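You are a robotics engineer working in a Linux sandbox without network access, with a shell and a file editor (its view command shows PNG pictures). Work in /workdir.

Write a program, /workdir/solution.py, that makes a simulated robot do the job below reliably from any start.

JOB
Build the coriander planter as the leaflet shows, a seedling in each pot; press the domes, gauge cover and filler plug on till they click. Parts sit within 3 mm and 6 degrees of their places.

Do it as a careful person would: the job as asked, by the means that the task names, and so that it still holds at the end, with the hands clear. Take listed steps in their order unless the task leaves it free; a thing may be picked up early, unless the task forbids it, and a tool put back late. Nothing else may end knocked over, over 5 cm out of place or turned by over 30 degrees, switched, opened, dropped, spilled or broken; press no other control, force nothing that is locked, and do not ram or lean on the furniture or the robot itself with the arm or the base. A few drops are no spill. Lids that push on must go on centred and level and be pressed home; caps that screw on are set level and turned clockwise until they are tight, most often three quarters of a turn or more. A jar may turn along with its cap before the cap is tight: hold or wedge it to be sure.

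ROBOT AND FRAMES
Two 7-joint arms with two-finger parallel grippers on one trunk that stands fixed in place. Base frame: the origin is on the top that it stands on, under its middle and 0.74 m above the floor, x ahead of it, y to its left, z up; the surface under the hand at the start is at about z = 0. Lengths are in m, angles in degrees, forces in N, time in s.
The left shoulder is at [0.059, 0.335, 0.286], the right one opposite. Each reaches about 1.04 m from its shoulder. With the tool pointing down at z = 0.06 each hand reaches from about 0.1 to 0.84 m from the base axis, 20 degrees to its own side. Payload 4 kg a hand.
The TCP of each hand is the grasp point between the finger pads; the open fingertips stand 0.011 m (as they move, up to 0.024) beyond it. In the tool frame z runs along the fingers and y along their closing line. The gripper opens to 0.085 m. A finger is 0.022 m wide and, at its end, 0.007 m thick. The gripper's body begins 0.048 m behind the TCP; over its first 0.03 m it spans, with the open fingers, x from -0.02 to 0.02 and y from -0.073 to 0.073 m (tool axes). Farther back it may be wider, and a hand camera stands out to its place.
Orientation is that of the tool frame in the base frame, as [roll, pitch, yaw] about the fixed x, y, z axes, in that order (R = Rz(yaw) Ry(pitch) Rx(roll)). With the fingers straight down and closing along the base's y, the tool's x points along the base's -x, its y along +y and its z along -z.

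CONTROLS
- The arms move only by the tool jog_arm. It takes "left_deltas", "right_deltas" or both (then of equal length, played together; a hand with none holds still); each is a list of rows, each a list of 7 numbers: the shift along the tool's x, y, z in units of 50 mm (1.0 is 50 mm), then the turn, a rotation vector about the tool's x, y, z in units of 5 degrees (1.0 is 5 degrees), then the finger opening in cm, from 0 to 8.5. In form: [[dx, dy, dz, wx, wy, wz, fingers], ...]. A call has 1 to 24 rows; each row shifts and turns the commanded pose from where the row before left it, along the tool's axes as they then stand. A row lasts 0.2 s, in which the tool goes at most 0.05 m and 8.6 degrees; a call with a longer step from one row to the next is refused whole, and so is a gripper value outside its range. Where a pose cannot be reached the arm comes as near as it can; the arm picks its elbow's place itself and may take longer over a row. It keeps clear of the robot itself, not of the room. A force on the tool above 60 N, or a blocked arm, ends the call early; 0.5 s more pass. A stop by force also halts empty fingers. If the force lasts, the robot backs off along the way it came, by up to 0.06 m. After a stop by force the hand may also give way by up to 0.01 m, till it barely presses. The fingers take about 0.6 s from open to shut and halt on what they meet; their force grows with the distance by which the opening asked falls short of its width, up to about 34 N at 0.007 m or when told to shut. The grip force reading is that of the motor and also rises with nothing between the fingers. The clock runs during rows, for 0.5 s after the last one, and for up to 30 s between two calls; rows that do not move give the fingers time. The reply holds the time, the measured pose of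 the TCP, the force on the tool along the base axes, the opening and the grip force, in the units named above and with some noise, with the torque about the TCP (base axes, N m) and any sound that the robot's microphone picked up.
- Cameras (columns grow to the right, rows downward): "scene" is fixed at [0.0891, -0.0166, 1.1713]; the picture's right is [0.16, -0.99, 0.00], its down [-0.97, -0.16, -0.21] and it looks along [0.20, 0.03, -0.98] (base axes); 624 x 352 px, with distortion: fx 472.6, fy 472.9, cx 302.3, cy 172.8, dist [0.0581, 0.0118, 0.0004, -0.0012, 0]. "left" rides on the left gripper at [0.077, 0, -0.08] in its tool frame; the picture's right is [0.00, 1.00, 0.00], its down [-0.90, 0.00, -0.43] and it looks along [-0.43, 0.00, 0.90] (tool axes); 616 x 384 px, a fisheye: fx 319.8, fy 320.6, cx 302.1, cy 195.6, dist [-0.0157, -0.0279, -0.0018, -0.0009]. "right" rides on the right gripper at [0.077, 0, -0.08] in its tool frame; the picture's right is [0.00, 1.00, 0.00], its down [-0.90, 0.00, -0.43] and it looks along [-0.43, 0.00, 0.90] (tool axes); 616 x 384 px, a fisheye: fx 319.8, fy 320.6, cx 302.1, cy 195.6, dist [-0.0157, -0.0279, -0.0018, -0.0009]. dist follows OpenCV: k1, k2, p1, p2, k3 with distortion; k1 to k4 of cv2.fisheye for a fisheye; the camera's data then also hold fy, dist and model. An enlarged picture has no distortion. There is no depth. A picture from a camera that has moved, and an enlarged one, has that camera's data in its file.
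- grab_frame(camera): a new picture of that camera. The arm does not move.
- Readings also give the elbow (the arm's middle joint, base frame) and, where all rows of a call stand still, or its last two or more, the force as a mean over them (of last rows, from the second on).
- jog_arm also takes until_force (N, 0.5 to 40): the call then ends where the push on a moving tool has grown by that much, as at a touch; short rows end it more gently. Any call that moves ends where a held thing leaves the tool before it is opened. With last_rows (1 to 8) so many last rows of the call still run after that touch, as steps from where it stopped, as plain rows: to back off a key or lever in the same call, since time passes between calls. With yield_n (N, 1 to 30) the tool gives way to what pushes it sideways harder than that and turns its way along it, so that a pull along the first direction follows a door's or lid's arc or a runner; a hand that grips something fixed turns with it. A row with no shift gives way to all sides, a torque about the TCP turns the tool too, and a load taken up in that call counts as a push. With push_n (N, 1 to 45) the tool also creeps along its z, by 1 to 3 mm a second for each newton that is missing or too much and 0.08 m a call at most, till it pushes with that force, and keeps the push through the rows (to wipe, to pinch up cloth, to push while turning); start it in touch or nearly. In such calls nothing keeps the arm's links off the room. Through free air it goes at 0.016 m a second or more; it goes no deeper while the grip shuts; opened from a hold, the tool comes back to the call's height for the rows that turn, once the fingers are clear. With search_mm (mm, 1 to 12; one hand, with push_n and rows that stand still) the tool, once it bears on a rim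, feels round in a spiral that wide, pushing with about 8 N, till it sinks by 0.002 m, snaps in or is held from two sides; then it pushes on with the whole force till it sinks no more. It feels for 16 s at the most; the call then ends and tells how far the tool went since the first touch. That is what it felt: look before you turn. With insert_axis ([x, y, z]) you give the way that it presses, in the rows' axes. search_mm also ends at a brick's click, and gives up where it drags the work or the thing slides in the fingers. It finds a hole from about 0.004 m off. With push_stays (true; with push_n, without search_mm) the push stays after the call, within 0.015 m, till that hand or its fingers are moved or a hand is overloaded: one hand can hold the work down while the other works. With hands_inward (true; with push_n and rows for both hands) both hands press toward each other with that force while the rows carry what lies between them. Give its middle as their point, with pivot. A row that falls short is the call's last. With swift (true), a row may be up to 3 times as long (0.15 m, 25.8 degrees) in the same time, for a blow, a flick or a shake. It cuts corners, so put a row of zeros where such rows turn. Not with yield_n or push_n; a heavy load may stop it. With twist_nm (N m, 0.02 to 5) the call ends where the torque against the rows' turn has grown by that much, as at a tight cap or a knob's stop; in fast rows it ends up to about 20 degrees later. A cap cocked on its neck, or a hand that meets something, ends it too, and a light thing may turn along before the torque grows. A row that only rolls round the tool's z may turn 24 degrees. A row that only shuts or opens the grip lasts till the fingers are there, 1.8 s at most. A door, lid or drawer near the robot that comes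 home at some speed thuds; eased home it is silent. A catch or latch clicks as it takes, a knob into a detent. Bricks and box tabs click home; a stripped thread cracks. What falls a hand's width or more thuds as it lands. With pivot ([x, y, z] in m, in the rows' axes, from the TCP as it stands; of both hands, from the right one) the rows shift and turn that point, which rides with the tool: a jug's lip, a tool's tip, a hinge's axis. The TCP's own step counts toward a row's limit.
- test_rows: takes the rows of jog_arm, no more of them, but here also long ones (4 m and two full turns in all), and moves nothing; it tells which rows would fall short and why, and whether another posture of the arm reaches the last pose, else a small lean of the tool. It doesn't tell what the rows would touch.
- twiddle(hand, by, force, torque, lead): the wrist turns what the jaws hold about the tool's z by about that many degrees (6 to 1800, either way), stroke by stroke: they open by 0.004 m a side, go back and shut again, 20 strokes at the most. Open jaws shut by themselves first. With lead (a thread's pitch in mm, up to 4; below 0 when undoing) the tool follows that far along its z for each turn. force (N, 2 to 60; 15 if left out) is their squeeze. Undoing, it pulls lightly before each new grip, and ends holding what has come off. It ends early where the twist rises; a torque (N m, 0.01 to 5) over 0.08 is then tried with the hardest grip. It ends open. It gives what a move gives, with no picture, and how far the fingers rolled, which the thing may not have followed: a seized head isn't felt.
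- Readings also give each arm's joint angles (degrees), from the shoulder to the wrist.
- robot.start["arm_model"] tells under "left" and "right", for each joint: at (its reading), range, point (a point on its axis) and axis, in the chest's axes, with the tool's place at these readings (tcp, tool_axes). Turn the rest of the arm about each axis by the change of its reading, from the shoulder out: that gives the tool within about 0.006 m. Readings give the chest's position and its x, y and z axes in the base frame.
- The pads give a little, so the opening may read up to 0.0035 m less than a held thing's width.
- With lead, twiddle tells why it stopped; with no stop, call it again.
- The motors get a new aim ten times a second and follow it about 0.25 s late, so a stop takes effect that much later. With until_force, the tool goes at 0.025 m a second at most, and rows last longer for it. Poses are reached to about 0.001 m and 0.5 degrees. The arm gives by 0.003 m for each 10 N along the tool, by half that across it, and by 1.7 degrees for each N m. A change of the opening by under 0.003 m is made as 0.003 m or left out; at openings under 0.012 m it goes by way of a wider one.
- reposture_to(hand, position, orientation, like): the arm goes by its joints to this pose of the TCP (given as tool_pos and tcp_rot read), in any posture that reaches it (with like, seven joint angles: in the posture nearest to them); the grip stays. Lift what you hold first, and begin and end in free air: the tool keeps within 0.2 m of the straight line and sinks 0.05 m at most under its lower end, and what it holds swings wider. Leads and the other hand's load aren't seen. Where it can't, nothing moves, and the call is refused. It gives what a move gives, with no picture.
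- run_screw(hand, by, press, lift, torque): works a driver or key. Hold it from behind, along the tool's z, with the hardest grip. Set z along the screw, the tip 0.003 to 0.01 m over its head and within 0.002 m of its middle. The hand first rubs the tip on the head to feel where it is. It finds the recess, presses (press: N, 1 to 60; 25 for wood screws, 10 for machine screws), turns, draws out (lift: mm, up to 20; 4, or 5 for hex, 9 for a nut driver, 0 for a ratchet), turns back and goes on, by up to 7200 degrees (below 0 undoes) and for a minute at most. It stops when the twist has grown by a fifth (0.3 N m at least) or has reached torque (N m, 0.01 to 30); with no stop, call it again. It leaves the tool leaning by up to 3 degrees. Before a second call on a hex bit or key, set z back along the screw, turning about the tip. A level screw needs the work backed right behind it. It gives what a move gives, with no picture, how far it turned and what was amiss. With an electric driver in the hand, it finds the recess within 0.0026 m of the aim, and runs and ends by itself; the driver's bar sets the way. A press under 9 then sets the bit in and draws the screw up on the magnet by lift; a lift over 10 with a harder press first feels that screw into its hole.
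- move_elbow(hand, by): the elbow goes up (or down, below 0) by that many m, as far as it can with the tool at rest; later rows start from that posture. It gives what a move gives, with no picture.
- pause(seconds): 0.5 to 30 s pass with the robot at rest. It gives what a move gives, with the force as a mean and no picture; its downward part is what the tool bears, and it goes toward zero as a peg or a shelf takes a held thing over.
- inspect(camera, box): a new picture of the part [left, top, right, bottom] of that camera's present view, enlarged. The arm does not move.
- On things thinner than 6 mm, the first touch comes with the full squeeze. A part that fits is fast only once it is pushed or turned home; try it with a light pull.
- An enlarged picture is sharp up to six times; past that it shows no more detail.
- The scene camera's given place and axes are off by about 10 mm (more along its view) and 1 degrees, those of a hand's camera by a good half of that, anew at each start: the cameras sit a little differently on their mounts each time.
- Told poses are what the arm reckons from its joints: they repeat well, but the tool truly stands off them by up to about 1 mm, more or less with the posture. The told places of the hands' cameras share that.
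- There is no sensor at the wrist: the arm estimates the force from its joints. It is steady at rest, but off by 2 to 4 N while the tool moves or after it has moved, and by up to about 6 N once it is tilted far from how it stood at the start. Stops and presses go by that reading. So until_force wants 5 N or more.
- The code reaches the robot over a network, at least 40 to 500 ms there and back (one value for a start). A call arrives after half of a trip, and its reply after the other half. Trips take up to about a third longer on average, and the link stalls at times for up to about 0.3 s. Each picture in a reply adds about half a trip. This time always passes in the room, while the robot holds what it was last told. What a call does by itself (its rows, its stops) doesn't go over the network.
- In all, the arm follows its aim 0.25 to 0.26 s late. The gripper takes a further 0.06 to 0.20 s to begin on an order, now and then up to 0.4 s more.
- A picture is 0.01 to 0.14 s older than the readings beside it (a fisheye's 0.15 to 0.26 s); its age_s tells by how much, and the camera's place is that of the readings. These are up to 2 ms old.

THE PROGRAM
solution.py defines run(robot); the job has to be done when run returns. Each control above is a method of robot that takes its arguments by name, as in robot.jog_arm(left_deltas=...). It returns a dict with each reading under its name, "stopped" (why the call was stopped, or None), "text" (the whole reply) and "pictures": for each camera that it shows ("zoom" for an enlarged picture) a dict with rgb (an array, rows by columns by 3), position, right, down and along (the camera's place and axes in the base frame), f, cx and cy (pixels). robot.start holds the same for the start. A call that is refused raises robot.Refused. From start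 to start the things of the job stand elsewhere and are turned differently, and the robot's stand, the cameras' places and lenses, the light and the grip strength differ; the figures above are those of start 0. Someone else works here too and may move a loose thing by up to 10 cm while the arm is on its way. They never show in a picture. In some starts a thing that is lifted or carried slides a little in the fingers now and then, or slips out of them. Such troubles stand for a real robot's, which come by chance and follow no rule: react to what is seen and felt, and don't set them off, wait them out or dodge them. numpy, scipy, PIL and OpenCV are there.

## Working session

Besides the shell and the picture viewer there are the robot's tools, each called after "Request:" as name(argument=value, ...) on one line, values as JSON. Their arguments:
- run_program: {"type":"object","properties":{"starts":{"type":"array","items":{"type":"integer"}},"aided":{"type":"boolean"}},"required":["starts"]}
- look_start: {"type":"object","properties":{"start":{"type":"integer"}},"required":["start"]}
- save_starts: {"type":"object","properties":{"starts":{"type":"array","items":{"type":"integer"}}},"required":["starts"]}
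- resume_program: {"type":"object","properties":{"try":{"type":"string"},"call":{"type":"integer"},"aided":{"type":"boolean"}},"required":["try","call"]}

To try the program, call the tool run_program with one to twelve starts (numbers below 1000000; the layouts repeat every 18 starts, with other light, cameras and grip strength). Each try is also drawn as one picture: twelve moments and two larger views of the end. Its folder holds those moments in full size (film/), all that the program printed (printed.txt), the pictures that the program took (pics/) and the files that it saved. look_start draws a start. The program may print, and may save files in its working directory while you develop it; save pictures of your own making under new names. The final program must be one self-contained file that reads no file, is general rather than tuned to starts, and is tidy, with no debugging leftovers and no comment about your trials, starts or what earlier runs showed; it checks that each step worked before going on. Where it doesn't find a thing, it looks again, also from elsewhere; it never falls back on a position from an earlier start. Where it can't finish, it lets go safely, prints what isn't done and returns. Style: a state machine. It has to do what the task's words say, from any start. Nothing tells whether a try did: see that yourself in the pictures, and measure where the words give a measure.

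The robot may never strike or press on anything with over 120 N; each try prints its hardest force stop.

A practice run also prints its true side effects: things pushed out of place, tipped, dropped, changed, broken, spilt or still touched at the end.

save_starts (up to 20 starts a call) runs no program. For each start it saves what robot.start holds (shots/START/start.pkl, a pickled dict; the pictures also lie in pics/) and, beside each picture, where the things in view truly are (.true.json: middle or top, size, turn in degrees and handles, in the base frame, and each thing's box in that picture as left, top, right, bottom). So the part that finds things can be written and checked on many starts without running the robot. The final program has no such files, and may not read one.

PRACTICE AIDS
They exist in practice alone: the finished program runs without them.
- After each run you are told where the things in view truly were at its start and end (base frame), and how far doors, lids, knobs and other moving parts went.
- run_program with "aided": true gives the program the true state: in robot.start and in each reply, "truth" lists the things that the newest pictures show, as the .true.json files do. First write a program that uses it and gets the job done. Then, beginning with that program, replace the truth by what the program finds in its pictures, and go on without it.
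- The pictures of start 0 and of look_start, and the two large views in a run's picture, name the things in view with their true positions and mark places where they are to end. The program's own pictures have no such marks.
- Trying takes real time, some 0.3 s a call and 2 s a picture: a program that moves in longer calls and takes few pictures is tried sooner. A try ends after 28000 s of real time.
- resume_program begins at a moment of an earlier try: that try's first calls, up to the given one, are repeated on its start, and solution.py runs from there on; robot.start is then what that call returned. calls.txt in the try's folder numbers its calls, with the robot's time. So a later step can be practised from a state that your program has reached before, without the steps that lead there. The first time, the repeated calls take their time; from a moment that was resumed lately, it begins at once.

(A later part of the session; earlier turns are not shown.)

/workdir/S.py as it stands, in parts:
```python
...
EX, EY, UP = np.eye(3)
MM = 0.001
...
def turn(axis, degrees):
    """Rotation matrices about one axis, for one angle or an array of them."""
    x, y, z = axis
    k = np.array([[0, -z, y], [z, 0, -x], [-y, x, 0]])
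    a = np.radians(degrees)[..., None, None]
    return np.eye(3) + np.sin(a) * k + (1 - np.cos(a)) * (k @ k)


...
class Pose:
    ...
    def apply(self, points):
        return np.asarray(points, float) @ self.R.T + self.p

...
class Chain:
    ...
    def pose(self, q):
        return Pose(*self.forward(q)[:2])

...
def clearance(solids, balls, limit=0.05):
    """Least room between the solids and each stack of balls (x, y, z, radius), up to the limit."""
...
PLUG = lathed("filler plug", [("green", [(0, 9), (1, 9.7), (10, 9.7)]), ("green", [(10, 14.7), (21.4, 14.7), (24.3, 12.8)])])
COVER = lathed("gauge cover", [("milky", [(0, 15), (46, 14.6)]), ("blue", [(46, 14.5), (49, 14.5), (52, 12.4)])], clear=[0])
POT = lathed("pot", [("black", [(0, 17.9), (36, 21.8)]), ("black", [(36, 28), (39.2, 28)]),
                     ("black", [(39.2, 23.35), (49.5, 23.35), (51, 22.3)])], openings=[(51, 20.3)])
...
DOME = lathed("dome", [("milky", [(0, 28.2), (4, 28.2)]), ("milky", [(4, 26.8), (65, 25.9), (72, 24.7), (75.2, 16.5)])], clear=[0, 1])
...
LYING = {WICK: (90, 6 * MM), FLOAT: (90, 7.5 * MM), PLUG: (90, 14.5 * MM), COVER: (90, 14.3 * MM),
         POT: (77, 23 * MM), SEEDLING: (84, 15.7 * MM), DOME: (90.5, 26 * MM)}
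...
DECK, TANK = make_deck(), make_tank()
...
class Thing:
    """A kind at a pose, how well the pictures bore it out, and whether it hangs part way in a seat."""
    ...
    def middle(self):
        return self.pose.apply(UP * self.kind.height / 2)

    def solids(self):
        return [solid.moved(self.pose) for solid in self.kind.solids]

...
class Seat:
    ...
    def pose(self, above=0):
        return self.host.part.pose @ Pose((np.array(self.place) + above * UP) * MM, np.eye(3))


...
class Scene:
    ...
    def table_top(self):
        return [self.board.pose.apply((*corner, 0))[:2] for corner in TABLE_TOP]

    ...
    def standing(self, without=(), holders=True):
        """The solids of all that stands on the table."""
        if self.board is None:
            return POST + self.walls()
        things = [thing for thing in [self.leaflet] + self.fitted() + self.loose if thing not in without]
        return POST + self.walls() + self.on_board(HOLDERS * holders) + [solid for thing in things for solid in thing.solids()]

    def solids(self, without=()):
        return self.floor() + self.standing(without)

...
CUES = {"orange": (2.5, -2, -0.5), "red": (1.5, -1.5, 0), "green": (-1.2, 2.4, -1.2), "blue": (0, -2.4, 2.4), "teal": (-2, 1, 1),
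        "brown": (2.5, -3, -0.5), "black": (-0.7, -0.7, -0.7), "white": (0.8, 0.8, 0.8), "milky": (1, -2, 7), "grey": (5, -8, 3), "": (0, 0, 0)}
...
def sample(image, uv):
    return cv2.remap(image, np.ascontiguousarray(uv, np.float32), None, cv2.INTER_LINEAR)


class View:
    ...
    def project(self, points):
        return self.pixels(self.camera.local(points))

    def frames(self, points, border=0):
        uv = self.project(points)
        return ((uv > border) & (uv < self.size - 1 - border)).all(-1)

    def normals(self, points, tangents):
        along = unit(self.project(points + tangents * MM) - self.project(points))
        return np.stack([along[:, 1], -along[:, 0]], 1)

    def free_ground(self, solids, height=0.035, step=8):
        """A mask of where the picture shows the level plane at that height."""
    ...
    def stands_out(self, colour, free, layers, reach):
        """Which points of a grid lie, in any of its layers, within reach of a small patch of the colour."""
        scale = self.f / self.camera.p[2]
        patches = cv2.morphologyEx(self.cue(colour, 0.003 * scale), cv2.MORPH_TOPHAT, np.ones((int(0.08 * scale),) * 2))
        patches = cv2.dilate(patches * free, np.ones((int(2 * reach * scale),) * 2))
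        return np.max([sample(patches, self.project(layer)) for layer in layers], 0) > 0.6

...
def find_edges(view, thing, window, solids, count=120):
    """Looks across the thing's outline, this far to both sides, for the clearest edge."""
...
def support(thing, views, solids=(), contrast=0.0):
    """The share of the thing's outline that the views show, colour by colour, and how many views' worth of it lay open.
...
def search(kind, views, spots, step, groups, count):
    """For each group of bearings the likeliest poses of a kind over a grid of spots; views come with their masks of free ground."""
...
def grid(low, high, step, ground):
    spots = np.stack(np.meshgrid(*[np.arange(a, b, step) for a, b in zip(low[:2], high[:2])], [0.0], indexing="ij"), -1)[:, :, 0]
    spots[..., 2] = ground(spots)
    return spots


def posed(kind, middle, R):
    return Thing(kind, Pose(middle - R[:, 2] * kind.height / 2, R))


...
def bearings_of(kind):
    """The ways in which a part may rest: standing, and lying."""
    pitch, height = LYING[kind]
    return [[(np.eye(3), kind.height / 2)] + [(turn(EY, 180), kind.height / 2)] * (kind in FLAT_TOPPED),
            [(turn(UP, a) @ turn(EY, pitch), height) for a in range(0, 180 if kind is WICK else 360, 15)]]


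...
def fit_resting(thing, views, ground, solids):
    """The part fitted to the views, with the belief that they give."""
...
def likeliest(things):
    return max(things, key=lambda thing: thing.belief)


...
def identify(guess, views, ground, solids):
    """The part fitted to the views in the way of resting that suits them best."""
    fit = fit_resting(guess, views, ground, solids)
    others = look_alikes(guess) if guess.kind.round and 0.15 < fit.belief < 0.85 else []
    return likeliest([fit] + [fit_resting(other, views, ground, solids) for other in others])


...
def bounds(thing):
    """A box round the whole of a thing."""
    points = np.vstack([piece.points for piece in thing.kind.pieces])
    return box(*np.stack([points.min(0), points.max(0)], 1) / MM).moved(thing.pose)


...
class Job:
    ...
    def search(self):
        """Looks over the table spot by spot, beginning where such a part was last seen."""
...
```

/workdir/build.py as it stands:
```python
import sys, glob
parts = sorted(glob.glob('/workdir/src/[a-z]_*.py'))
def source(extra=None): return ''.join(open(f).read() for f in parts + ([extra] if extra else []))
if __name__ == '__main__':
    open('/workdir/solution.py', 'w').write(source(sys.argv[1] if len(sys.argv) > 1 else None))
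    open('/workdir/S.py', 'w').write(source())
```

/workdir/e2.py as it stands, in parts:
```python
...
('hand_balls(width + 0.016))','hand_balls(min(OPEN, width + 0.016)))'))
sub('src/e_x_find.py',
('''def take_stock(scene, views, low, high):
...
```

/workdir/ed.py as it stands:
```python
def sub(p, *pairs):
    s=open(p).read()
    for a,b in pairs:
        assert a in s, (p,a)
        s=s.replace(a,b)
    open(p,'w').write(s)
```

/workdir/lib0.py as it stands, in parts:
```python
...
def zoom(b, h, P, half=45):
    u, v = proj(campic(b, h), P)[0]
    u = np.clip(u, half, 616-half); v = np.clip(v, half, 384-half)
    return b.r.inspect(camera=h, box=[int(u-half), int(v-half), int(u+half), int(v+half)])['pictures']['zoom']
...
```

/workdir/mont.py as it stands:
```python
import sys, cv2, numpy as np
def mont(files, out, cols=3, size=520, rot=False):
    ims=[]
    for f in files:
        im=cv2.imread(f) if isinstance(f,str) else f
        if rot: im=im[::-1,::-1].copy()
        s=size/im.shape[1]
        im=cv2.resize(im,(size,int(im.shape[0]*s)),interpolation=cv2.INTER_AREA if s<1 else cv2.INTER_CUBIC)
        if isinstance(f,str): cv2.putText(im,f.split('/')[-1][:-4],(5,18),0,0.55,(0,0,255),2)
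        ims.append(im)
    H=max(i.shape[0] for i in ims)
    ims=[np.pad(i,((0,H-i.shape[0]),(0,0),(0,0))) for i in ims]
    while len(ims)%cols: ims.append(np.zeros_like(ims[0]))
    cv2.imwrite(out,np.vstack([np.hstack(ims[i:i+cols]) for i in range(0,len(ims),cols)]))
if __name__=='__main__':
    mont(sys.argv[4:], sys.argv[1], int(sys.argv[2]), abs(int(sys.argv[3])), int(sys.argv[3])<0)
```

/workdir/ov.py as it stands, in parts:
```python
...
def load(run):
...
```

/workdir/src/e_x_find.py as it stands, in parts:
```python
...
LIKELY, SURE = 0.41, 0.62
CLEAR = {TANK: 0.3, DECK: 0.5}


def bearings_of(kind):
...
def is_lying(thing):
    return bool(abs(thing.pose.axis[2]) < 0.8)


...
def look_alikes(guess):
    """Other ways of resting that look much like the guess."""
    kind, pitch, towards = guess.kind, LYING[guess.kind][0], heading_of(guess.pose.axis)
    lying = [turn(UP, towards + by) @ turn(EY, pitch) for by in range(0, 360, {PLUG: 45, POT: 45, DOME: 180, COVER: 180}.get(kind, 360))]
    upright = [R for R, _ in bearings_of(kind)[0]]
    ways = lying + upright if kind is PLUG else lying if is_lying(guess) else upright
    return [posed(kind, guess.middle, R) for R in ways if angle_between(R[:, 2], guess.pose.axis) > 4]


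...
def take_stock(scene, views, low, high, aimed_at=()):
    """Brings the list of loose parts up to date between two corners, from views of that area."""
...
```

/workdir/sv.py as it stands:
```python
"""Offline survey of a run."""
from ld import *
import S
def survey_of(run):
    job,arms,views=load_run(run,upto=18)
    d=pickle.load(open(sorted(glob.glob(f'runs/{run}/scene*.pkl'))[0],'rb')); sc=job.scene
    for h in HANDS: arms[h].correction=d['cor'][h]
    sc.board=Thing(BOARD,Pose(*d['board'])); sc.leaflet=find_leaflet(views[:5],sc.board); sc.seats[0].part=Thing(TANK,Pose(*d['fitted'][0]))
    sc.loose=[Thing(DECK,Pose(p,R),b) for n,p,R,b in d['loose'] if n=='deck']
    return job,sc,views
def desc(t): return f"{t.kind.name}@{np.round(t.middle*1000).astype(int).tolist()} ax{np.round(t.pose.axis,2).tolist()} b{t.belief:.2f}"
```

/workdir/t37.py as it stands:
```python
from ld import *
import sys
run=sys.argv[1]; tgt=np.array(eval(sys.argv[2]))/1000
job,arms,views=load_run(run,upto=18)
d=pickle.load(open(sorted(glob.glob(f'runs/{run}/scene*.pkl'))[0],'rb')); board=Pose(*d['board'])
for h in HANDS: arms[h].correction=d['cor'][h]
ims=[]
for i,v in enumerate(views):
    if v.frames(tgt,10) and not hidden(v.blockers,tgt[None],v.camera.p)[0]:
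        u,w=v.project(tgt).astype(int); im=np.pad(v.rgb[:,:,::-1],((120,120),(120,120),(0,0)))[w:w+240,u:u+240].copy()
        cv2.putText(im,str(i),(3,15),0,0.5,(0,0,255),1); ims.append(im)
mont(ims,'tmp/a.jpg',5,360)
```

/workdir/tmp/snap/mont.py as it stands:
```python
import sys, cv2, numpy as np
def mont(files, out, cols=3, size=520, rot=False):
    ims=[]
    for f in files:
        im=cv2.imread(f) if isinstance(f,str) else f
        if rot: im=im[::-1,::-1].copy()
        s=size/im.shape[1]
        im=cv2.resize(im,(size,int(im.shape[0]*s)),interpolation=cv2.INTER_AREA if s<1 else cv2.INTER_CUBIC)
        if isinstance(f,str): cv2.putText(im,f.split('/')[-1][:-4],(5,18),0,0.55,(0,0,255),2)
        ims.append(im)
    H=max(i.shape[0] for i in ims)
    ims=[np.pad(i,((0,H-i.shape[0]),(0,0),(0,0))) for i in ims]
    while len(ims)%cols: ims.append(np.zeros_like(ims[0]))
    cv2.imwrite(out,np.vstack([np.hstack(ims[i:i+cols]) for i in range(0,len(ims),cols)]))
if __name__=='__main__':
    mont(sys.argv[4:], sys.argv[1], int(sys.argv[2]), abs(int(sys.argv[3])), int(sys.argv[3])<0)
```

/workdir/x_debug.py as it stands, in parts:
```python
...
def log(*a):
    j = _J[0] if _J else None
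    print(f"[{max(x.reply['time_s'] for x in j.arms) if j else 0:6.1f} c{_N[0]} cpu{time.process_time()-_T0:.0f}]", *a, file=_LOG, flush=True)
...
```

View /workdir/tmp/a.jpg

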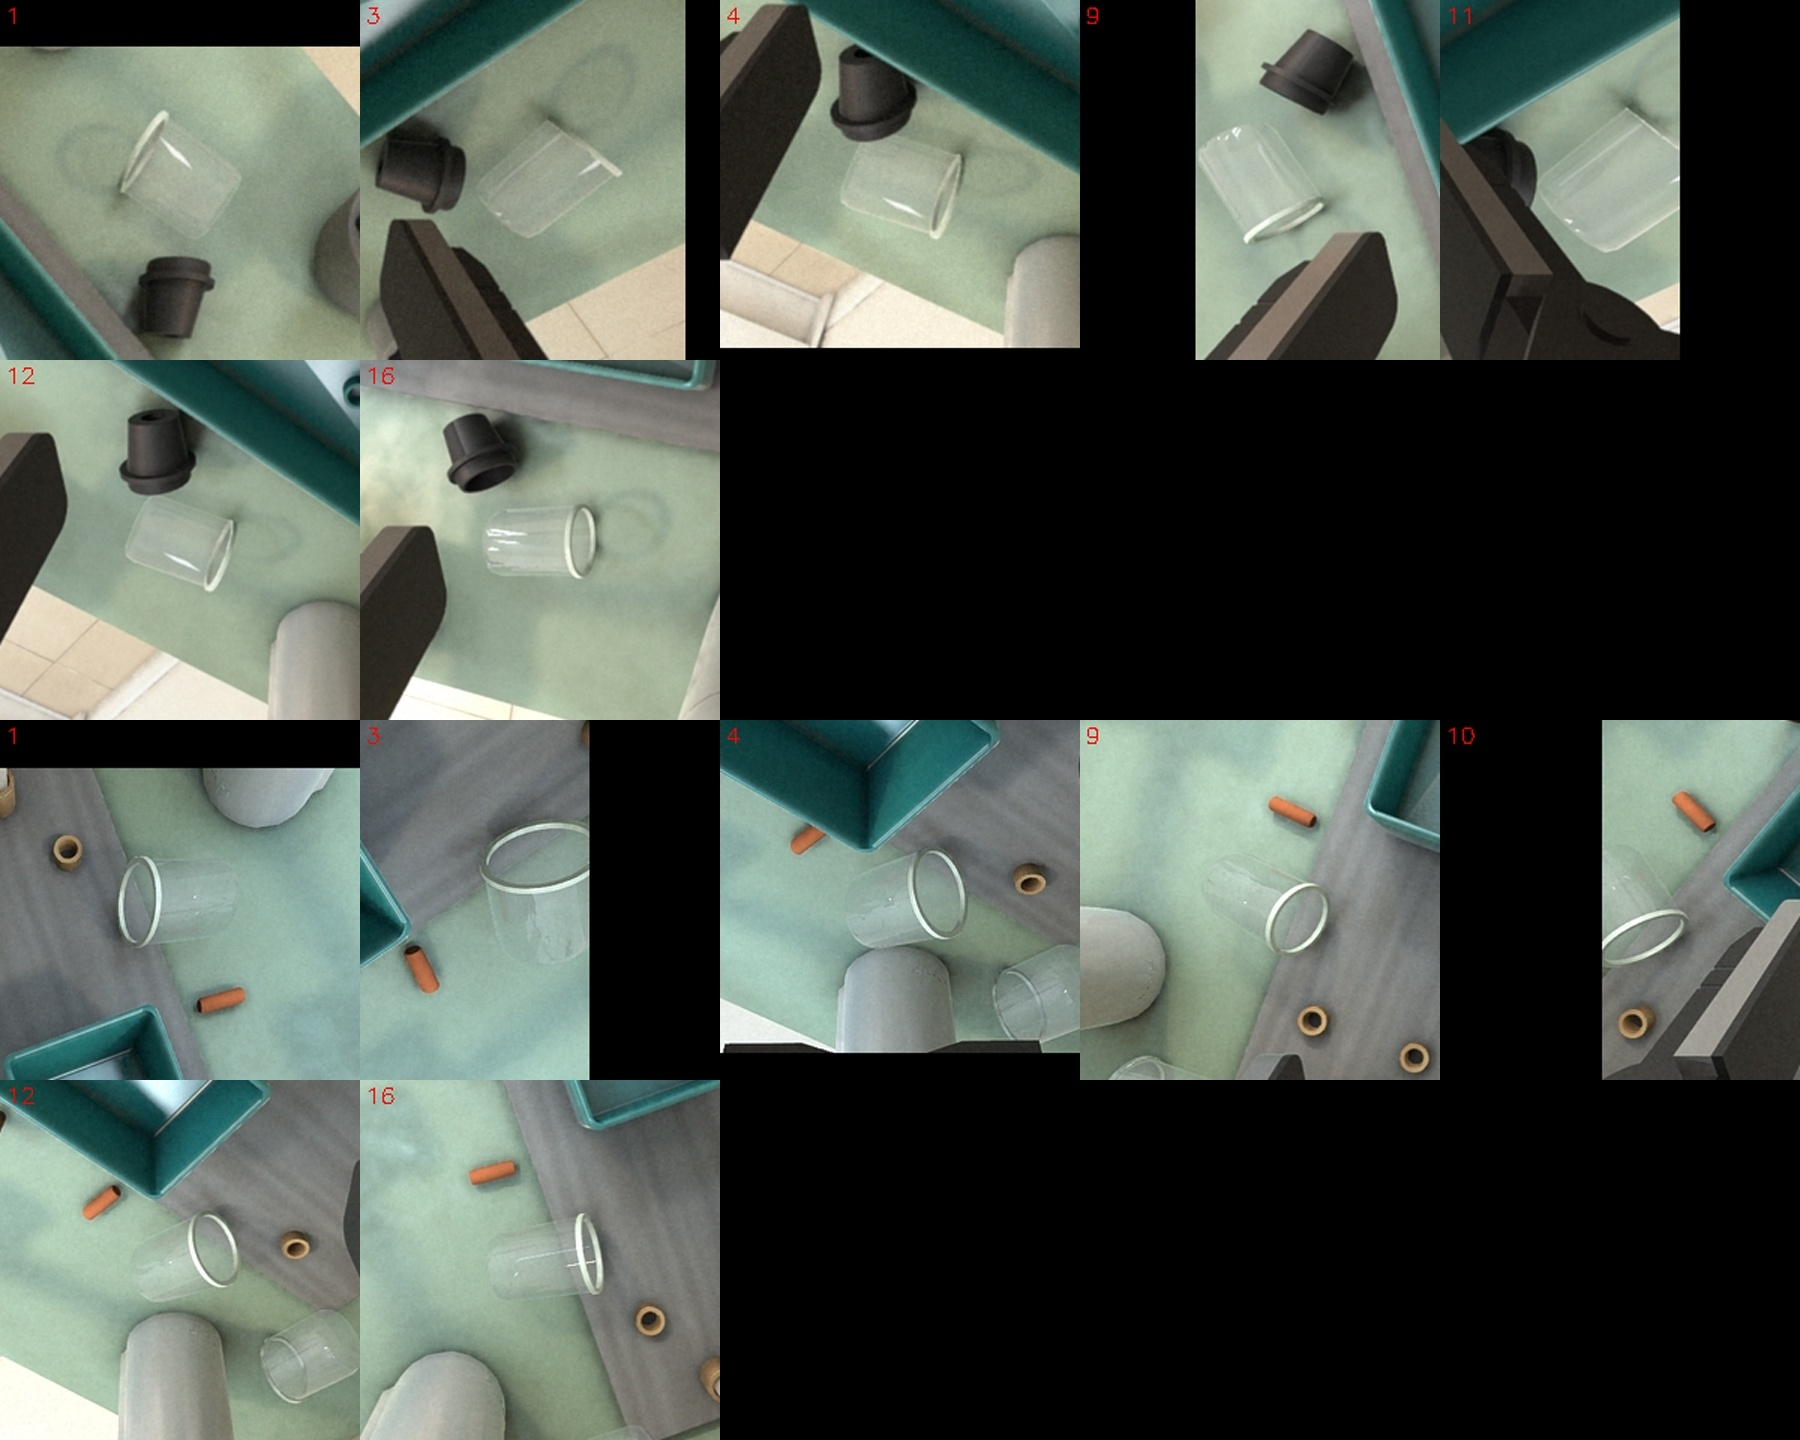

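```bash
cd /workdir && export OMP_NUM_THREADS=1 && python3 - <<'E'
from ed import sub
sub('src/e_x_find.py',
('''    lying = [turn(UP, towards + by) @ turn(EY, pitch) for by in range(0, 360, {PLUG: 45, POT: 45, DOME: 180, COVER: 180}.get(kind, 360))]
''','''    lying = [turn(UP, towards + by) @ turn(EY, pitch) for by in MISTAKABLE_TURNS.get(kind, (0,))]
'''),
('''CLEAR = {TANK: 0.3, DECK: 0.5}
''','''CLEAR = {TANK: 0.3, DECK: 0.5}
MISTAKABLE_TURNS = {PLUG: range(0, 360, 45), POT: range(0, 360, 45), DOME: (0, 15, 165, 180, 195, 345), COVER: (0, 180)}
'''))
E
python3 build.py x_debug.py
cat > t47.py <<'E'
"""survey with different sets of views"""
from sv import *
import sys
mode=sys.argv[1]
for run in sys.argv[2:]:
    job,sc,views=survey_of(run); t=time.time()
    V={'a':views[5:9]+views[14:18],'b':views[:2]+views[5:11]+views[14:18],'c':views}[mode]
    S.SURE=0.36; S.LIKELY=0.36
    take_stock(sc,V,*sc.table_top())
    print(mode,run[4:],f'{time.time()-t:.0f}s',' | '.join(k.name[:4]+' '+' '.join(f'{p.belief*100:.0f}'+('L' if is_lying(p) else '') for p in sc.loose if p.kind is k) for k in LYING),flush=True)
E
R="020_start60 021_start68 021_start70 020_start58 020_start63 020_start64"
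(timeout 570 python3 t47.py b $R > tmp/o1.txt 2>&1 &) ; timeout 560 python3 t47.py c $R > tmp/o2.txt 2>&1; cat tmp/o1.txt tmp/o2.txt
```

```text
b start60 57s wick 97 91 86 76 | floa 76 | fill 71 | gaug 83L 43L | pot 94 85L 76 73 | seed 82L 77L 77L 67 | dome 94L 87L 84L 70L
b start68 70s wick 97 93 90 82L | floa 76 | fill 67 | gaug 71L | pot 88 88L 85 85 | seed 83 83 83 75 | dome 95L 87L 84L
b start70 64s wick 84 71 68 67 | floa 63 | fill 47 | gaug 70L | pot 86 83 81 73L | seed 89L 82L 82 77 | dome 92L 74L 71L
b start58 64s wick 76 74 69 67 | floa 64 | fill 58 | gaug 69L | pot 74L 73 72 71 | seed 68L 63 61 61 | dome 68 61L 57 55L
b start63 61s wick 93 86 86 77 | floa 78 | fill 82 | gaug 95L | pot 96L 90L 87 85 | seed 85 85 82 73 | dome 86L 74L 73L 61L
b start64 66s wick 97 94 94 76 | floa 81 | fill 71L | gaug 78L | pot 85 83 80L 74 | seed 91L 71 66 65 50L | dome 89L 85L 81L 78L
c start60 104s wick 91 89 86 76 | floa 76 | fill 66 | gaug 83L 39L | pot 84 79L 77 75 | seed 77L 77L 72L 70 | dome 92L 92L 81L 68L
c start68 96s wick 96 92 81L 79 | floa 77 | fill 67 | gaug 69L | pot 86 86L 85 84 | seed 86 83 83 75 | dome 88L 85L 62L 52L
c start70 93s wick 75 68 64 62 | floa 63 | fill 47 | gaug 68L 43L | pot 86 85 84 73L | seed 89L 83L 83 77 | dome 92L 74L 71L
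c start58 92s wick 79 74 69 66 | floa 64 | fill 57 | gaug 67L | pot 76 73 71 70L | seed 65L 64 63 62 | dome 71 62 62L 56L
c start63 73s wick 96 89 82 77 | floa 78 | fill 81 | gaug 96L | pot 96L 90L 89 85 | seed 86 85 82 73 | dome 84L 81L 81L 70L
c start64 91s wick 95 94 94 79 | floa 81 | fill 71L | gaug 78L | pot 87 81L 80 72 | seed 85L 74 66 66 | dome 89L 84L 80L 71L
```

```bash
cd /workdir && export OMP_NUM_THREADS=1 && python3 - <<'E'
import json,glob,cv2
for f in glob.glob('shots/16/pics/*.true.json'):
    d=json.load(open(f))
    print(f, [(t.get('name'),t.get('middle') or t.get('top')) for t in (d if isinstance(d,list) else d.get('things',d)) if 'dome' in str(t)])
from mont import mont
F=sorted(glob.glob('runs/021_start70/pics/*zoom.png'))
mont([cv2.imread(F[i]) for i in (5,6,7,8,14,15,16,17)],'tmp/a.jpg',4,480)
E
sed -n 1,30p runs/021_start70/log.txt
```

```text
shots/16/pics/000_scene.true.json [('plant dome', None), ('plant dome', None)]
shots/16/pics/000_right.true.json [('plant dome', None), ('plant dome', None)]
shots/16/pics/000_left.true.json [('plant dome', None), ('plant dome', None)]
[   0.0 c0 cpu0] SURVEY left 
[  70.3 c38 cpu40] board@[361, 18, 6] ax[0.0, 0.0, 1.0] b0.00
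  leaflet@[554, 16, 130] ax[-0.0, -0.0, 1.0] b0.00
  tank@[290, 15, 45] ax[0.0, 0.0, 1.0] b0.68
  deck@[455, 16, 28] ax[-0.0, 0.0, 1.0] b0.94
  dome@[514, -528, 23] ax[0.8, 0.6, -0.01] b0.92
  dome@[562, -237, 28] ax[0.56, -0.82, -0.13] b0.81
  dome@[426, -266, 36] ax[0.66, -0.75, -0.0] b0.75
  filler plug@[251, -418, 12] ax[-0.0, -0.0, 1.0] b0.60
  float@[270, -371, 67] ax[-0.0, 0.0, 1.0] b0.75
  gauge cover@[313, -224, 23] ax[-0.13, 0.99, 0.04] b0.76
  pot@[390, 365, 37] ax[0.0, 0.0, 1.0] b0.84
  pot@[129, 264, 22] ax[-0.96, -0.14, 0.22] b0.83
  pot@[489, 257, 37] ax[0.0, -0.0, 1.0] b0.82
  pot@[319, 276, 37] ax[-0.0, 0.0, 1.0] b0.82
  seedling@[264, 479, 14] ax[0.02, 1.0, 0.08] b0.89
  seedling@[143, 416, 14] ax[-1.0, 0.04, 0.08] b0.86
  seedling@[195, 129, 40] ax[-0.0, -0.0, 1.0] b0.84
  seedling@[506, 349, 40] ax[-0.0, 0.0, 1.0] b0.74
  wick@[346, -419, 18] ax[0.0, 0.0, 1.0] b0.88
  wick@[205, -345, 30] ax[-0.0, -0.0, 1.0] b0.86
  wick@[352, -320, 30] ax[0.0, -0.0, 1.0] b0.85
  wick@[452, -184, 29] ax[0.0, 0.0, 1.0] b0.78 [([0.7, -5.5, -1.1], [0.75, 0.59, -0.03]), ([-0.6, -0.2, -0.7], [-0.28, -0.08, -0.51])]
[  70.3 c38 cpu40] CHOOSE right 
[  70.3 c38 cpu43] APPROACH right wick@[452, -184, 29] ax[0.0, 0.0, 1.0] b0.78
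[ 103.2 c42 cpu48] GRASP right wick@[452, -185, 30] ax[-0.0, -0.0, 1.0] b0.84
[ 110.8 c43 cpu49]     elbow off [-9.6, 24.7, 1.4] room 211.7 [20.9, 27.6, 0.8, 107.2, -0.1, 45.2, 90.8]
[ 110.8 c44 cpu50]     aim wick@[452, -185, 29] ax[0.0, 0.0, 1.0] b0.84 shift [-0.1, 0.2, -0.2] all 0.89 close 0.93/1.2
[ 113.3 c47 cpu50]     jog_arm {'until_force': 9} [452.1, -184.9, 56.4] F [0.6, 0.3, -0.9] gap 0.0281 
[ 117.5 c48 cpu50]     shut 11.7 43.4
```

View /workdir/tmp/a.jpg

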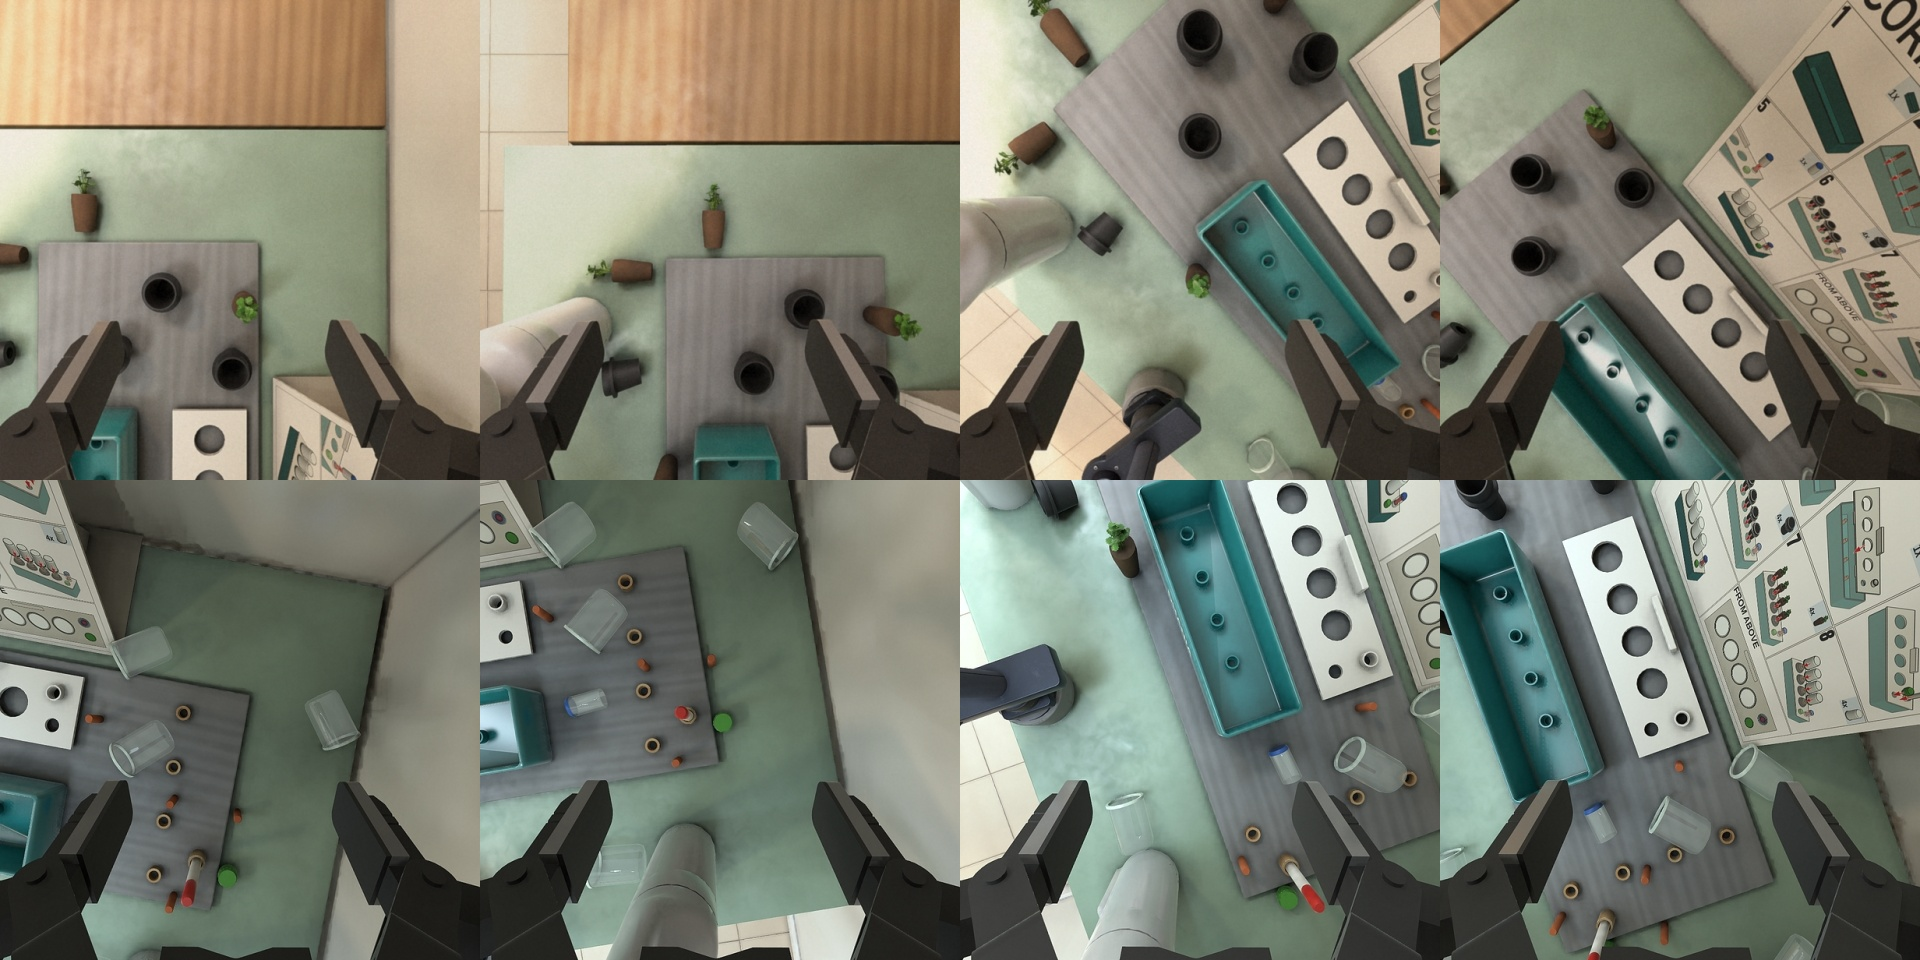

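```bash
cd /workdir && export OMP_NUM_THREADS=1 && cat > t38.py <<'E'
from sv import *
import sys
job,sc,V=survey_of(sys.argv[1]); tgt=np.array(eval(sys.argv[2]))/1000; kind=eval(sys.argv[3])
taken=sc.standing(holders=False); masked=[(v,v.free_ground(taken)) for v in V]
spots=grid(*sc.table_top(),0.005,sc.ground)
barred=[bounds(sc.seats[0].part),bounds(sc.leaflet)]
spots[clearance(taken+barred, np.dstack([spots + 0.014 * UP, np.full(spots.shape[:2], 0.005)])[:, :, None]) < 0, 2] = -1
for k,g in enumerate(search(kind,masked,spots,0.005,bearings_of(kind)[1:],30)):
    if np.linalg.norm(g.middle-tgt)<0.06 or k<3: print(k,desc(g),desc(identify(g,V,sc.ground,sc.solids())))
best=[]
for dx in (-.015,0,.015):
  for dy in (-.015,0,.015):
    for a in range(0,360,20):
        best.append(fit_resting(posed(kind,tgt+(dx,dy,0),turn(UP,a)@turn(EY,LYING[kind][0])),V,sc.ground,sc.solids()))
b=likeliest(best); print('brute',desc(b))
for v,free in masked:
    if v.frames(b.middle,5):
        L=[b.middle[None,None]*(1,1,0)+UP*min(kind.height * 0.8, 0.09),b.middle[None,None]*(1,1,0)+UP*.015]
        print(V.index(v),np.round(support(b,[v],sc.solids(),0.42),2),np.round(support(b,[v],sc.solids()),2),v.stands_out('milky',free,L,0.008))
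E
timeout 400 python3 t38.py 021_start70 85,-225,26 DOME; timeout 100 python3 t37.py 021_start70 85,-225,26
```

```text
0 dome@[514, -527, 26] ax[0.87, 0.5, -0.01] b0.00 dome@[514, -528, 23] ax[0.8, 0.6, -0.01] b0.92
1 dome@[424, -267, 38] ax[0.71, -0.71, -0.01] b0.00 dome@[425, -266, 37] ax[0.67, -0.75, -0.0] b0.74
2 dome@[559, -237, 26] ax[-0.5, 0.87, -0.01] b0.00 dome@[562, -237, 29] ax[0.57, -0.81, -0.14] b0.71
brute dome@[72, -233, 28] ax[-0.05, -1.0, 0.01] b0.52
1 [0.56 1.05] [0.56 1.05] [[ True]]
3 [0.59 0.85] [0.59 0.85] [[ True]]
4 [0.55 1.08] [0.55 1.08] [[ True]]
7 [0.51 0.54] [0.51 0.54] [[ True]]
9 [0.47 1.19] [0.47 1.19] [[False]]
12 [0.51 1.19] [0.51 1.19] [[ True]]
15 [0.17 0.47] [0.17 0.47] [[ True]]
16 [0.41 1.19] [0.41 1.19] [[ True]]
17 [0. 0.] [0. 0.] [[False]]
```

View /workdir/tmp/a.jpg

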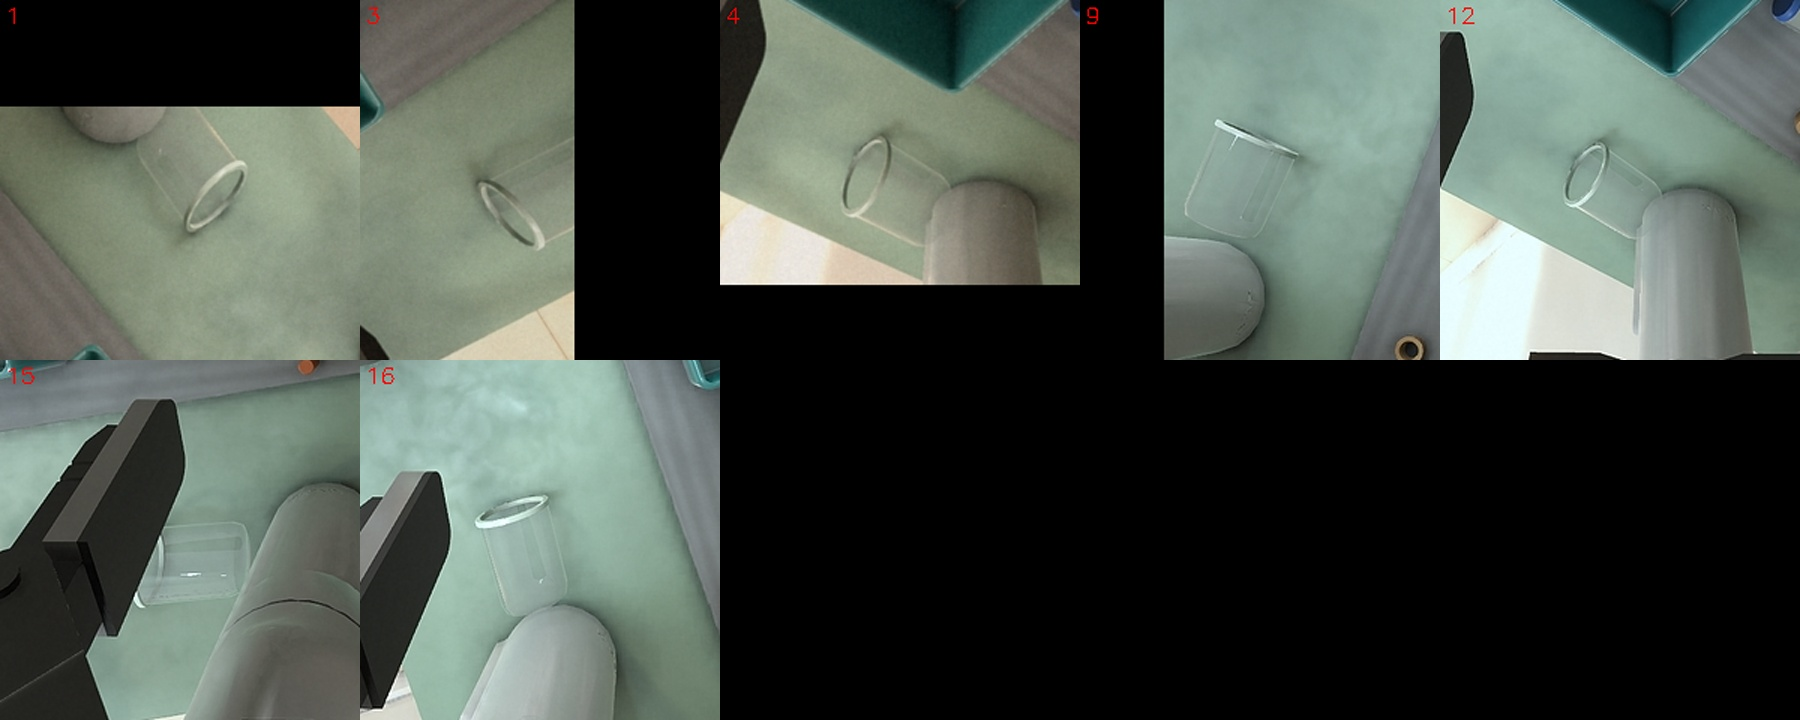

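```bash
cd /workdir && export OMP_NUM_THREADS=1 && cat > t48.py <<'E'
"""inside/outside log ratios of true domes in survey views"""
from sv import *
import sys,re
rows=[]
for run in sys.argv[1:]:
    job,sc,V=survey_of(run)
    d=pickle.load(open(sorted(glob.glob(f'runs/{run}/scene*.pkl'))[0],'rb'))
    T=[Thing(DOME,Pose(p,R),b) for n,p,R,b in d['loose'] if n=='dome' and b>0.65]
    if run=='021_start70': T.append(posed(DOME,np.array([72,-233,28])*MM,turn(UP,-92.8)@turn(EY,90)))
    if run=='021_start68': T.append(posed(DOME,np.array([173,-236,34])*MM,turn(UP,174)@turn(EY,107)))
    if run=='020_start60': T.append(posed(DOME,np.array([97,-141,26])*MM,turn(UP,104)@turn(EY,90)))
    for t in T:
        for v in V:
            if not v.frames(t.middle,30): continue
            e=find_edges(v,t,3*MM,sc.solids())
            if e is None: continue
            k=e.pieces==1
            if k.sum()<25: continue
            uv=v.project(t.pose.apply(e.points))[k]; n=e.normals[k]*e.scale*MM
            a=np.log(sample(v.image,np.stack([uv-n*s for s in (3,4,5,6)])).mean(0)); b=np.log(sample(v.image,np.stack([uv+n*s for s in (3,4,5,6)])).mean(0))
            rows.append((run,np.round(t.middle*1000).astype(int).tolist(),v.arm.hand,np.median(a-b,0),np.median(b,0)))
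pickle.dump(rows,open('tmp/domes.pkl','wb'))
E
timeout 500 python3 t48.py $(ls runs | grep -E '^02[01]_' | grep -v 82) && python3 - <<'E'
import pickle,numpy as np,collections
R=pickle.load(open('/workdir/tmp/domes.pkl','rb')); G=collections.defaultdict(list)
for run,p,h,d,b in R: G[run[4:],tuple(p)].append((d,b))
for k,v in G.items():
    d=np.median([x[0] for x in v],0); b=np.median([x[1] for x in v],0)
    print(k[0],k[1],len(v),(d*100).round().astype(int),np.exp(b).round().astype(int),'milky %.2f pale %.2f'%(d@(1,-2,7),d@(6,-12,6)))
E
```

```text
start55 (314, -244, 38) 9 [24 27 26] [108 108 107] milky 1.53 pale -0.25
start55 (402, -234, 49) 10 [21 24 23] [111 106 104] milky 1.37 pale -0.23
start55 (500, -237, 37) 10 [11 15 17] [123 118 108] milky 1.01 pale -0.08
start55 (217, -212, 38) 9 [4 4 6] [146 151 143] milky 0.37 pale 0.10
start57 (339, -260, 37) 9 [21 23 22] [114 106  97] milky 1.27 pale -0.26
start57 (447, -342, 38) 8 [22 25 26] [109  99  85] milky 1.57 pale -0.08
start57 (510, -234, 37) 9 [13 16 17] [124 111  98] milky 1.00 pale -0.15
start58 (483, -332, 50) 7 [25 28 29] [130 119 102] milky 1.72 pale -0.18
start58 (317, -332, 49) 5 [17 21 22] [144 127 110] milky 1.31 pale -0.18
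start60 (306, -297, 38) 6 [24 28 28] [112 104  94] milky 1.67 pale -0.25
start60 (532, -385, 37) 4 [23 26 27] [100  96  87] milky 1.60 pale -0.04
start60 (417, -369, 38) 8 [24 27 31] [105  98  90] milky 1.88 pale 0.04
start60 (97, -141, 26) 6 [10  8 10] [153 169 150] milky 0.66 pale 0.28
start61 (319, -334, 49) 5 [27 30 31] [122 120 114] milky 1.80 pale -0.22
start61 (399, -305, 38) 9 [21 24 23] [123 122 117] milky 1.35 pale -0.21
start61 (209, -342, 38) 3 [14 12 17] [143 150 145] milky 1.07 pale 0.41
start61 (146, -410, 26) 2 [14 11 16] [145 163 143] milky 1.02 pale 0.52
start63 (110, 8, 27) 9 [11  8 14] [158 174 144] milky 0.90 pale 0.46
start63 (360, -280, 37) 5 [20 25 26] [117 112  97] milky 1.52 pale -0.20
start63 (199, -378, 37) 4 [16 15 22] [127 128 101] milky 1.42 pale 0.48
start64 (307, -606, 26) 3 [15 12 20] [101 106  83] milky 1.32 pale 0.65
start64 (251, -325, 38) 6 [21 26 26] [94 88 80] milky 1.52 pale -0.26
start64 (471, -350, 37) 4 [24 27 27] [86 82 74] milky 1.59 pale -0.20
start65 (653, -328, 27) 1 [23 21 30] [121 122  93] milky 1.88 pale 0.61
start65 (300, -215, 38) 9 [21 24 23] [115 108  97] milky 1.34 pale -0.28
start65 (396, -247, 37) 10 [18 21 20] [130 119 105] milky 1.17 pale -0.25
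start65 (192, -280, 38) 6 [11 13 17] [144 146 117] milky 1.03 pale 0.12
start56 (397, -372, 38) 8 [18 22 23] [122 107  92] milky 1.32 pale -0.25
start56 (230, -278, 38) 8 [21 25 23] [122 109  98] milky 1.33 pale -0.37
start56 (636, -322, 26) 2 [36 34 41] [94 93 72] milky 2.56 pale 0.54
start59 (149, -331, 26) 5 [15 12 16] [150 158 133] milky 1.05 pale 0.45
start59 (443, -249, 39) 10 [23 26 25] [121 116 105] milky 1.46 pale -0.20
start59 (658, -286, 25) 3 [31 26 34] [ 97 102  82] milky 2.15 pale 0.70
start62 (216, -319, 36) 4 [26 30 30] [105  97  85] milky 1.76 pale -0.22
start62 (342, -374, 37) 7 [15 20 21] [129 113  98] milky 1.18 pale -0.29
start62 (519, -629, 27) 1 [16 15 25] [120 116  87] milky 1.59 pale 0.66
start62 (278, -482, 37) 2 [17 21 22] [119 109  92] milky 1.28 pale -0.15
start66 (498, -248, 37) 9 [12 17 18] [127 114  94] milky 1.06 pale -0.20
start66 (515, -389, 37) 3 [19 19 23] [109 105  81] milky 1.45 pale 0.28
start66 (393, -239, 38) 10 [21 24 23] [116 105  90] milky 1.32 pale -0.28
start66 (197, -247, 37) 7 [ 7  9 11] [143 131 114] milky 0.64 pale -0.03
start67 (504, -538, 39) 3 [22 23 27] [118 104  89] milky 1.66 pale 0.15
start67 (99, -127, 27) 8 [4 3 7] [153 157 131] milky 0.48 pale 0.36
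start67 (322, -403, 37) 5 [11 16 17] [136 120 102] milky 1.02 pale -0.15
start67 (465, -396, 37) 7 [22 25 26] [117 103  90] milky 1.54 pale -0.17
start68 (165, -402, 34) 3 [ 8  8 13] [132 145 124] milky 0.83 pale 0.27
start68 (514, -339, 37) 6 [15 19 22] [113 111 100] milky 1.28 pale -0.09
start68 (446, -255, 38) 9 [15 19 18] [121 117 107] milky 1.06 pale -0.26
start68 (173, -236, 34) 6 [3 1 4] [155 180 161] milky 0.27 pale 0.26
start69 (231, -353, 39) 5 [10 14 16] [150 144 123] milky 0.93 pale -0.12
start69 (318, -335, 49) 6 [22 27 27] [127 119 102] milky 1.58 pale -0.23
start69 (537, -562, 30) 3 [12 11 19] [132 136 100] milky 1.20 pale 0.49
start69 (393, -363, 37) 7 [15 19 18] [130 119 103] milky 1.06 pale -0.31
start70 (514, -528, 23) 2 [29 25 32] [81 92 78] milky 2.06 pale 0.66
start70 (562, -237, 28) 5 [27 24 30] [ 89 100  85] milky 1.91 pale 0.58
start70 (426, -266, 36) 9 [21 23 22] [91 93 91] milky 1.27 pale -0.23
start70 (72, -233, 28) 6 [6 3 4] [140 160 147] milky 0.27 pale 0.21
start71 (124, -415, 28) 3 [19 17 22] [111 115  91] milky 1.40 pale 0.39
start71 (483, -235, 49) 9 [21 23 25] [108  98  84] milky 1.53 pale 0.03
start71 (369, -241, 38) 11 [19 22 21] [103  95  85] milky 1.25 pale -0.21
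start75 (337, -260, 37) 9 [17 21 19] [110 103  97] milky 1.07 pale -0.31
start75 (509, -235, 37) 8 [11 14 15] [125 118 106] milky 0.89 pale -0.14
start75 (446, -342, 37) 7 [20 22 25] [111 104  91] milky 1.48 pale 0.04
start75 (174, -25, 33) 7 [22 15 18] [154 174 149] milky 1.14 pale 0.54
```

```bash
cd /workdir && export OMP_NUM_THREADS=1 && cat > t49.py <<'E'
from sv import *
import sys
cases=[('021_start70',(72,-233,28)),('021_start68',(173,-236,34)),('020_start60',(97,-141,26)),('021_start67',(99,-127,27)),('020_start55',(217,-212,38)),('021_start66',(197,-247,37))]
for run,tgt in cases:
    job,sc,V=survey_of(run); tgt=np.array(tgt)/1000; kind=DOME
    taken=sc.standing(holders=False); masked=[(v,v.free_ground(taken)) for v in V]
    spots=grid(*sc.table_top(),0.005,sc.ground)
    barred=[bounds(sc.seats[0].part),bounds(sc.leaflet)]
    spots[clearance(taken+barred, np.dstack([spots + 0.014 * UP, np.full(spots.shape[:2], 0.005)])[:, :, None]) < 0, 2] = -1
    spots[spots[...,1]>0.1,2]=-1
    for cue in eval(sys.argv[1]):
        S.CUES['milky']=cue
        G=search(kind,masked,spots,0.005,bearings_of(kind)[1:],30)
        F=[(k,identify(g,V,sc.ground,sc.solids())) for k,g in enumerate(G) if np.linalg.norm(g.middle-tgt)<0.03 or k<8]
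        print(run,cue,len(G),[(k,round(f.belief,2)) for k,f in F if np.linalg.norm(f.middle-tgt)<0.03],'others',' '.join(f'{f.belief:.2f}' for k,f in F if np.linalg.norm(f.middle-tgt)>=0.03),flush=True)
E
(timeout 570 python3 t49.py "[(1,-2,7),(4,-8,10)]" > tmp/o1.txt 2>&1 &) ; timeout 560 python3 t49.py "[(7,-14,13),(6,-9,8)]" > tmp/o2.txt 2>&1; sleep 8; cat tmp/o1.txt tmp/o2.txt | sort -s -k1,1 | sed 's/np.float64//g'
```

```text
020_start55 (1, -2, 7) 30 [(3, (0.7))] others 0.84 0.74 0.00 0.14 0.08 0.11 0.20
020_start55 (4, -8, 10) 30 [(3, (0.7))] others 0.83 0.74 0.00 0.14 0.08 0.11 0.18
020_start55 (7, -14, 13) 30 [(3, (0.69))] others 0.83 0.00 0.73 0.14 0.08 0.11 0.09
020_start55 (6, -9, 8) 30 [(3, (0.68))] others 0.83 0.00 0.73 0.14 0.08 0.11 0.09
020_start60 (1, -2, 7) 30 [(4, (0.68))] others 0.81 0.92 0.92 0.00 0.15 0.19 0.19
020_start60 (4, -8, 10) 30 [(3, (0.68))] others 0.81 0.92 0.00 0.92 0.15 0.20 0.15
020_start60 (7, -14, 13) 30 [(3, (0.68))] others 0.92 0.81 0.00 0.92 0.14 0.17 0.18
020_start60 (6, -9, 8) 30 [(3, (0.68))] others 0.81 0.92 0.00 0.92 0.14 0.13 0.20
021_start66 (1, -2, 7) 30 [(4, (0.7))] others 0.81 0.89 0.86 0.00 0.13 0.20 0.15
021_start66 (7, -14, 13) 30 [(4, (0.69)), (6, (0.14))] others 0.81 0.89 0.00 0.86 0.13 0.13
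021_start66 (6, -9, 8) 30 [(4, (0.68)), (6, (0.13))] others 0.81 0.89 0.00 0.86 0.14 0.19
021_start67 (1, -2, 7) 30 [(4, (0.82))] others 0.89 0.70 0.76 0.00 0.15 0.13 0.21
021_start67 (4, -8, 10) 30 [(4, (0.82))] others 0.89 0.71 0.75 0.00 0.15 0.12 0.13
021_start67 (7, -14, 13) 30 [(3, (0.82))] others 0.89 0.70 0.00 0.74 0.14 0.16 0.12
021_start67 (6, -9, 8) 30 [(4, (0.82))] others 0.89 0.70 0.00 0.74 0.11 0.15 0.13
021_start68 (1, -2, 7) 30 [(8, (0.16)), (9, (0.13))] others 0.88 0.85 0.00 0.62 0.32 0.34 0.16 0.23
021_start68 (4, -8, 10) 30 [(6, (0.14))] others 0.88 0.00 0.84 0.62 0.36 0.34 0.14
021_start68 (7, -14, 13) 30 [(6, (0.36)), (7, (0.13))] others 0.88 0.00 0.84 0.62 0.36 0.34
021_start68 (6, -9, 8) 30 [(6, (0.13))] others 0.88 0.00 0.84 0.62 0.33 0.33 0.15
021_start70 (1, -2, 7) 30 [(16, (0.47))] others 0.92 0.74 0.71 0.34 0.18 0.14 0.15 0.15
021_start70 (4, -8, 10) 30 [(5, (0.47)), (15, (0.41))] others 0.92 0.74 0.70 0.36 0.00 0.14 0.16
021_start70 (7, -14, 13) 30 [(4, (0.47)), (6, (0.45))] others 0.92 0.74 0.00 0.70 0.34 0.16
021_start70 (6, -9, 8) 30 [(5, (0.47)), (9, (0.38))] others 0.92 0.74 0.71 0.00 0.33 0.00 0.14
```

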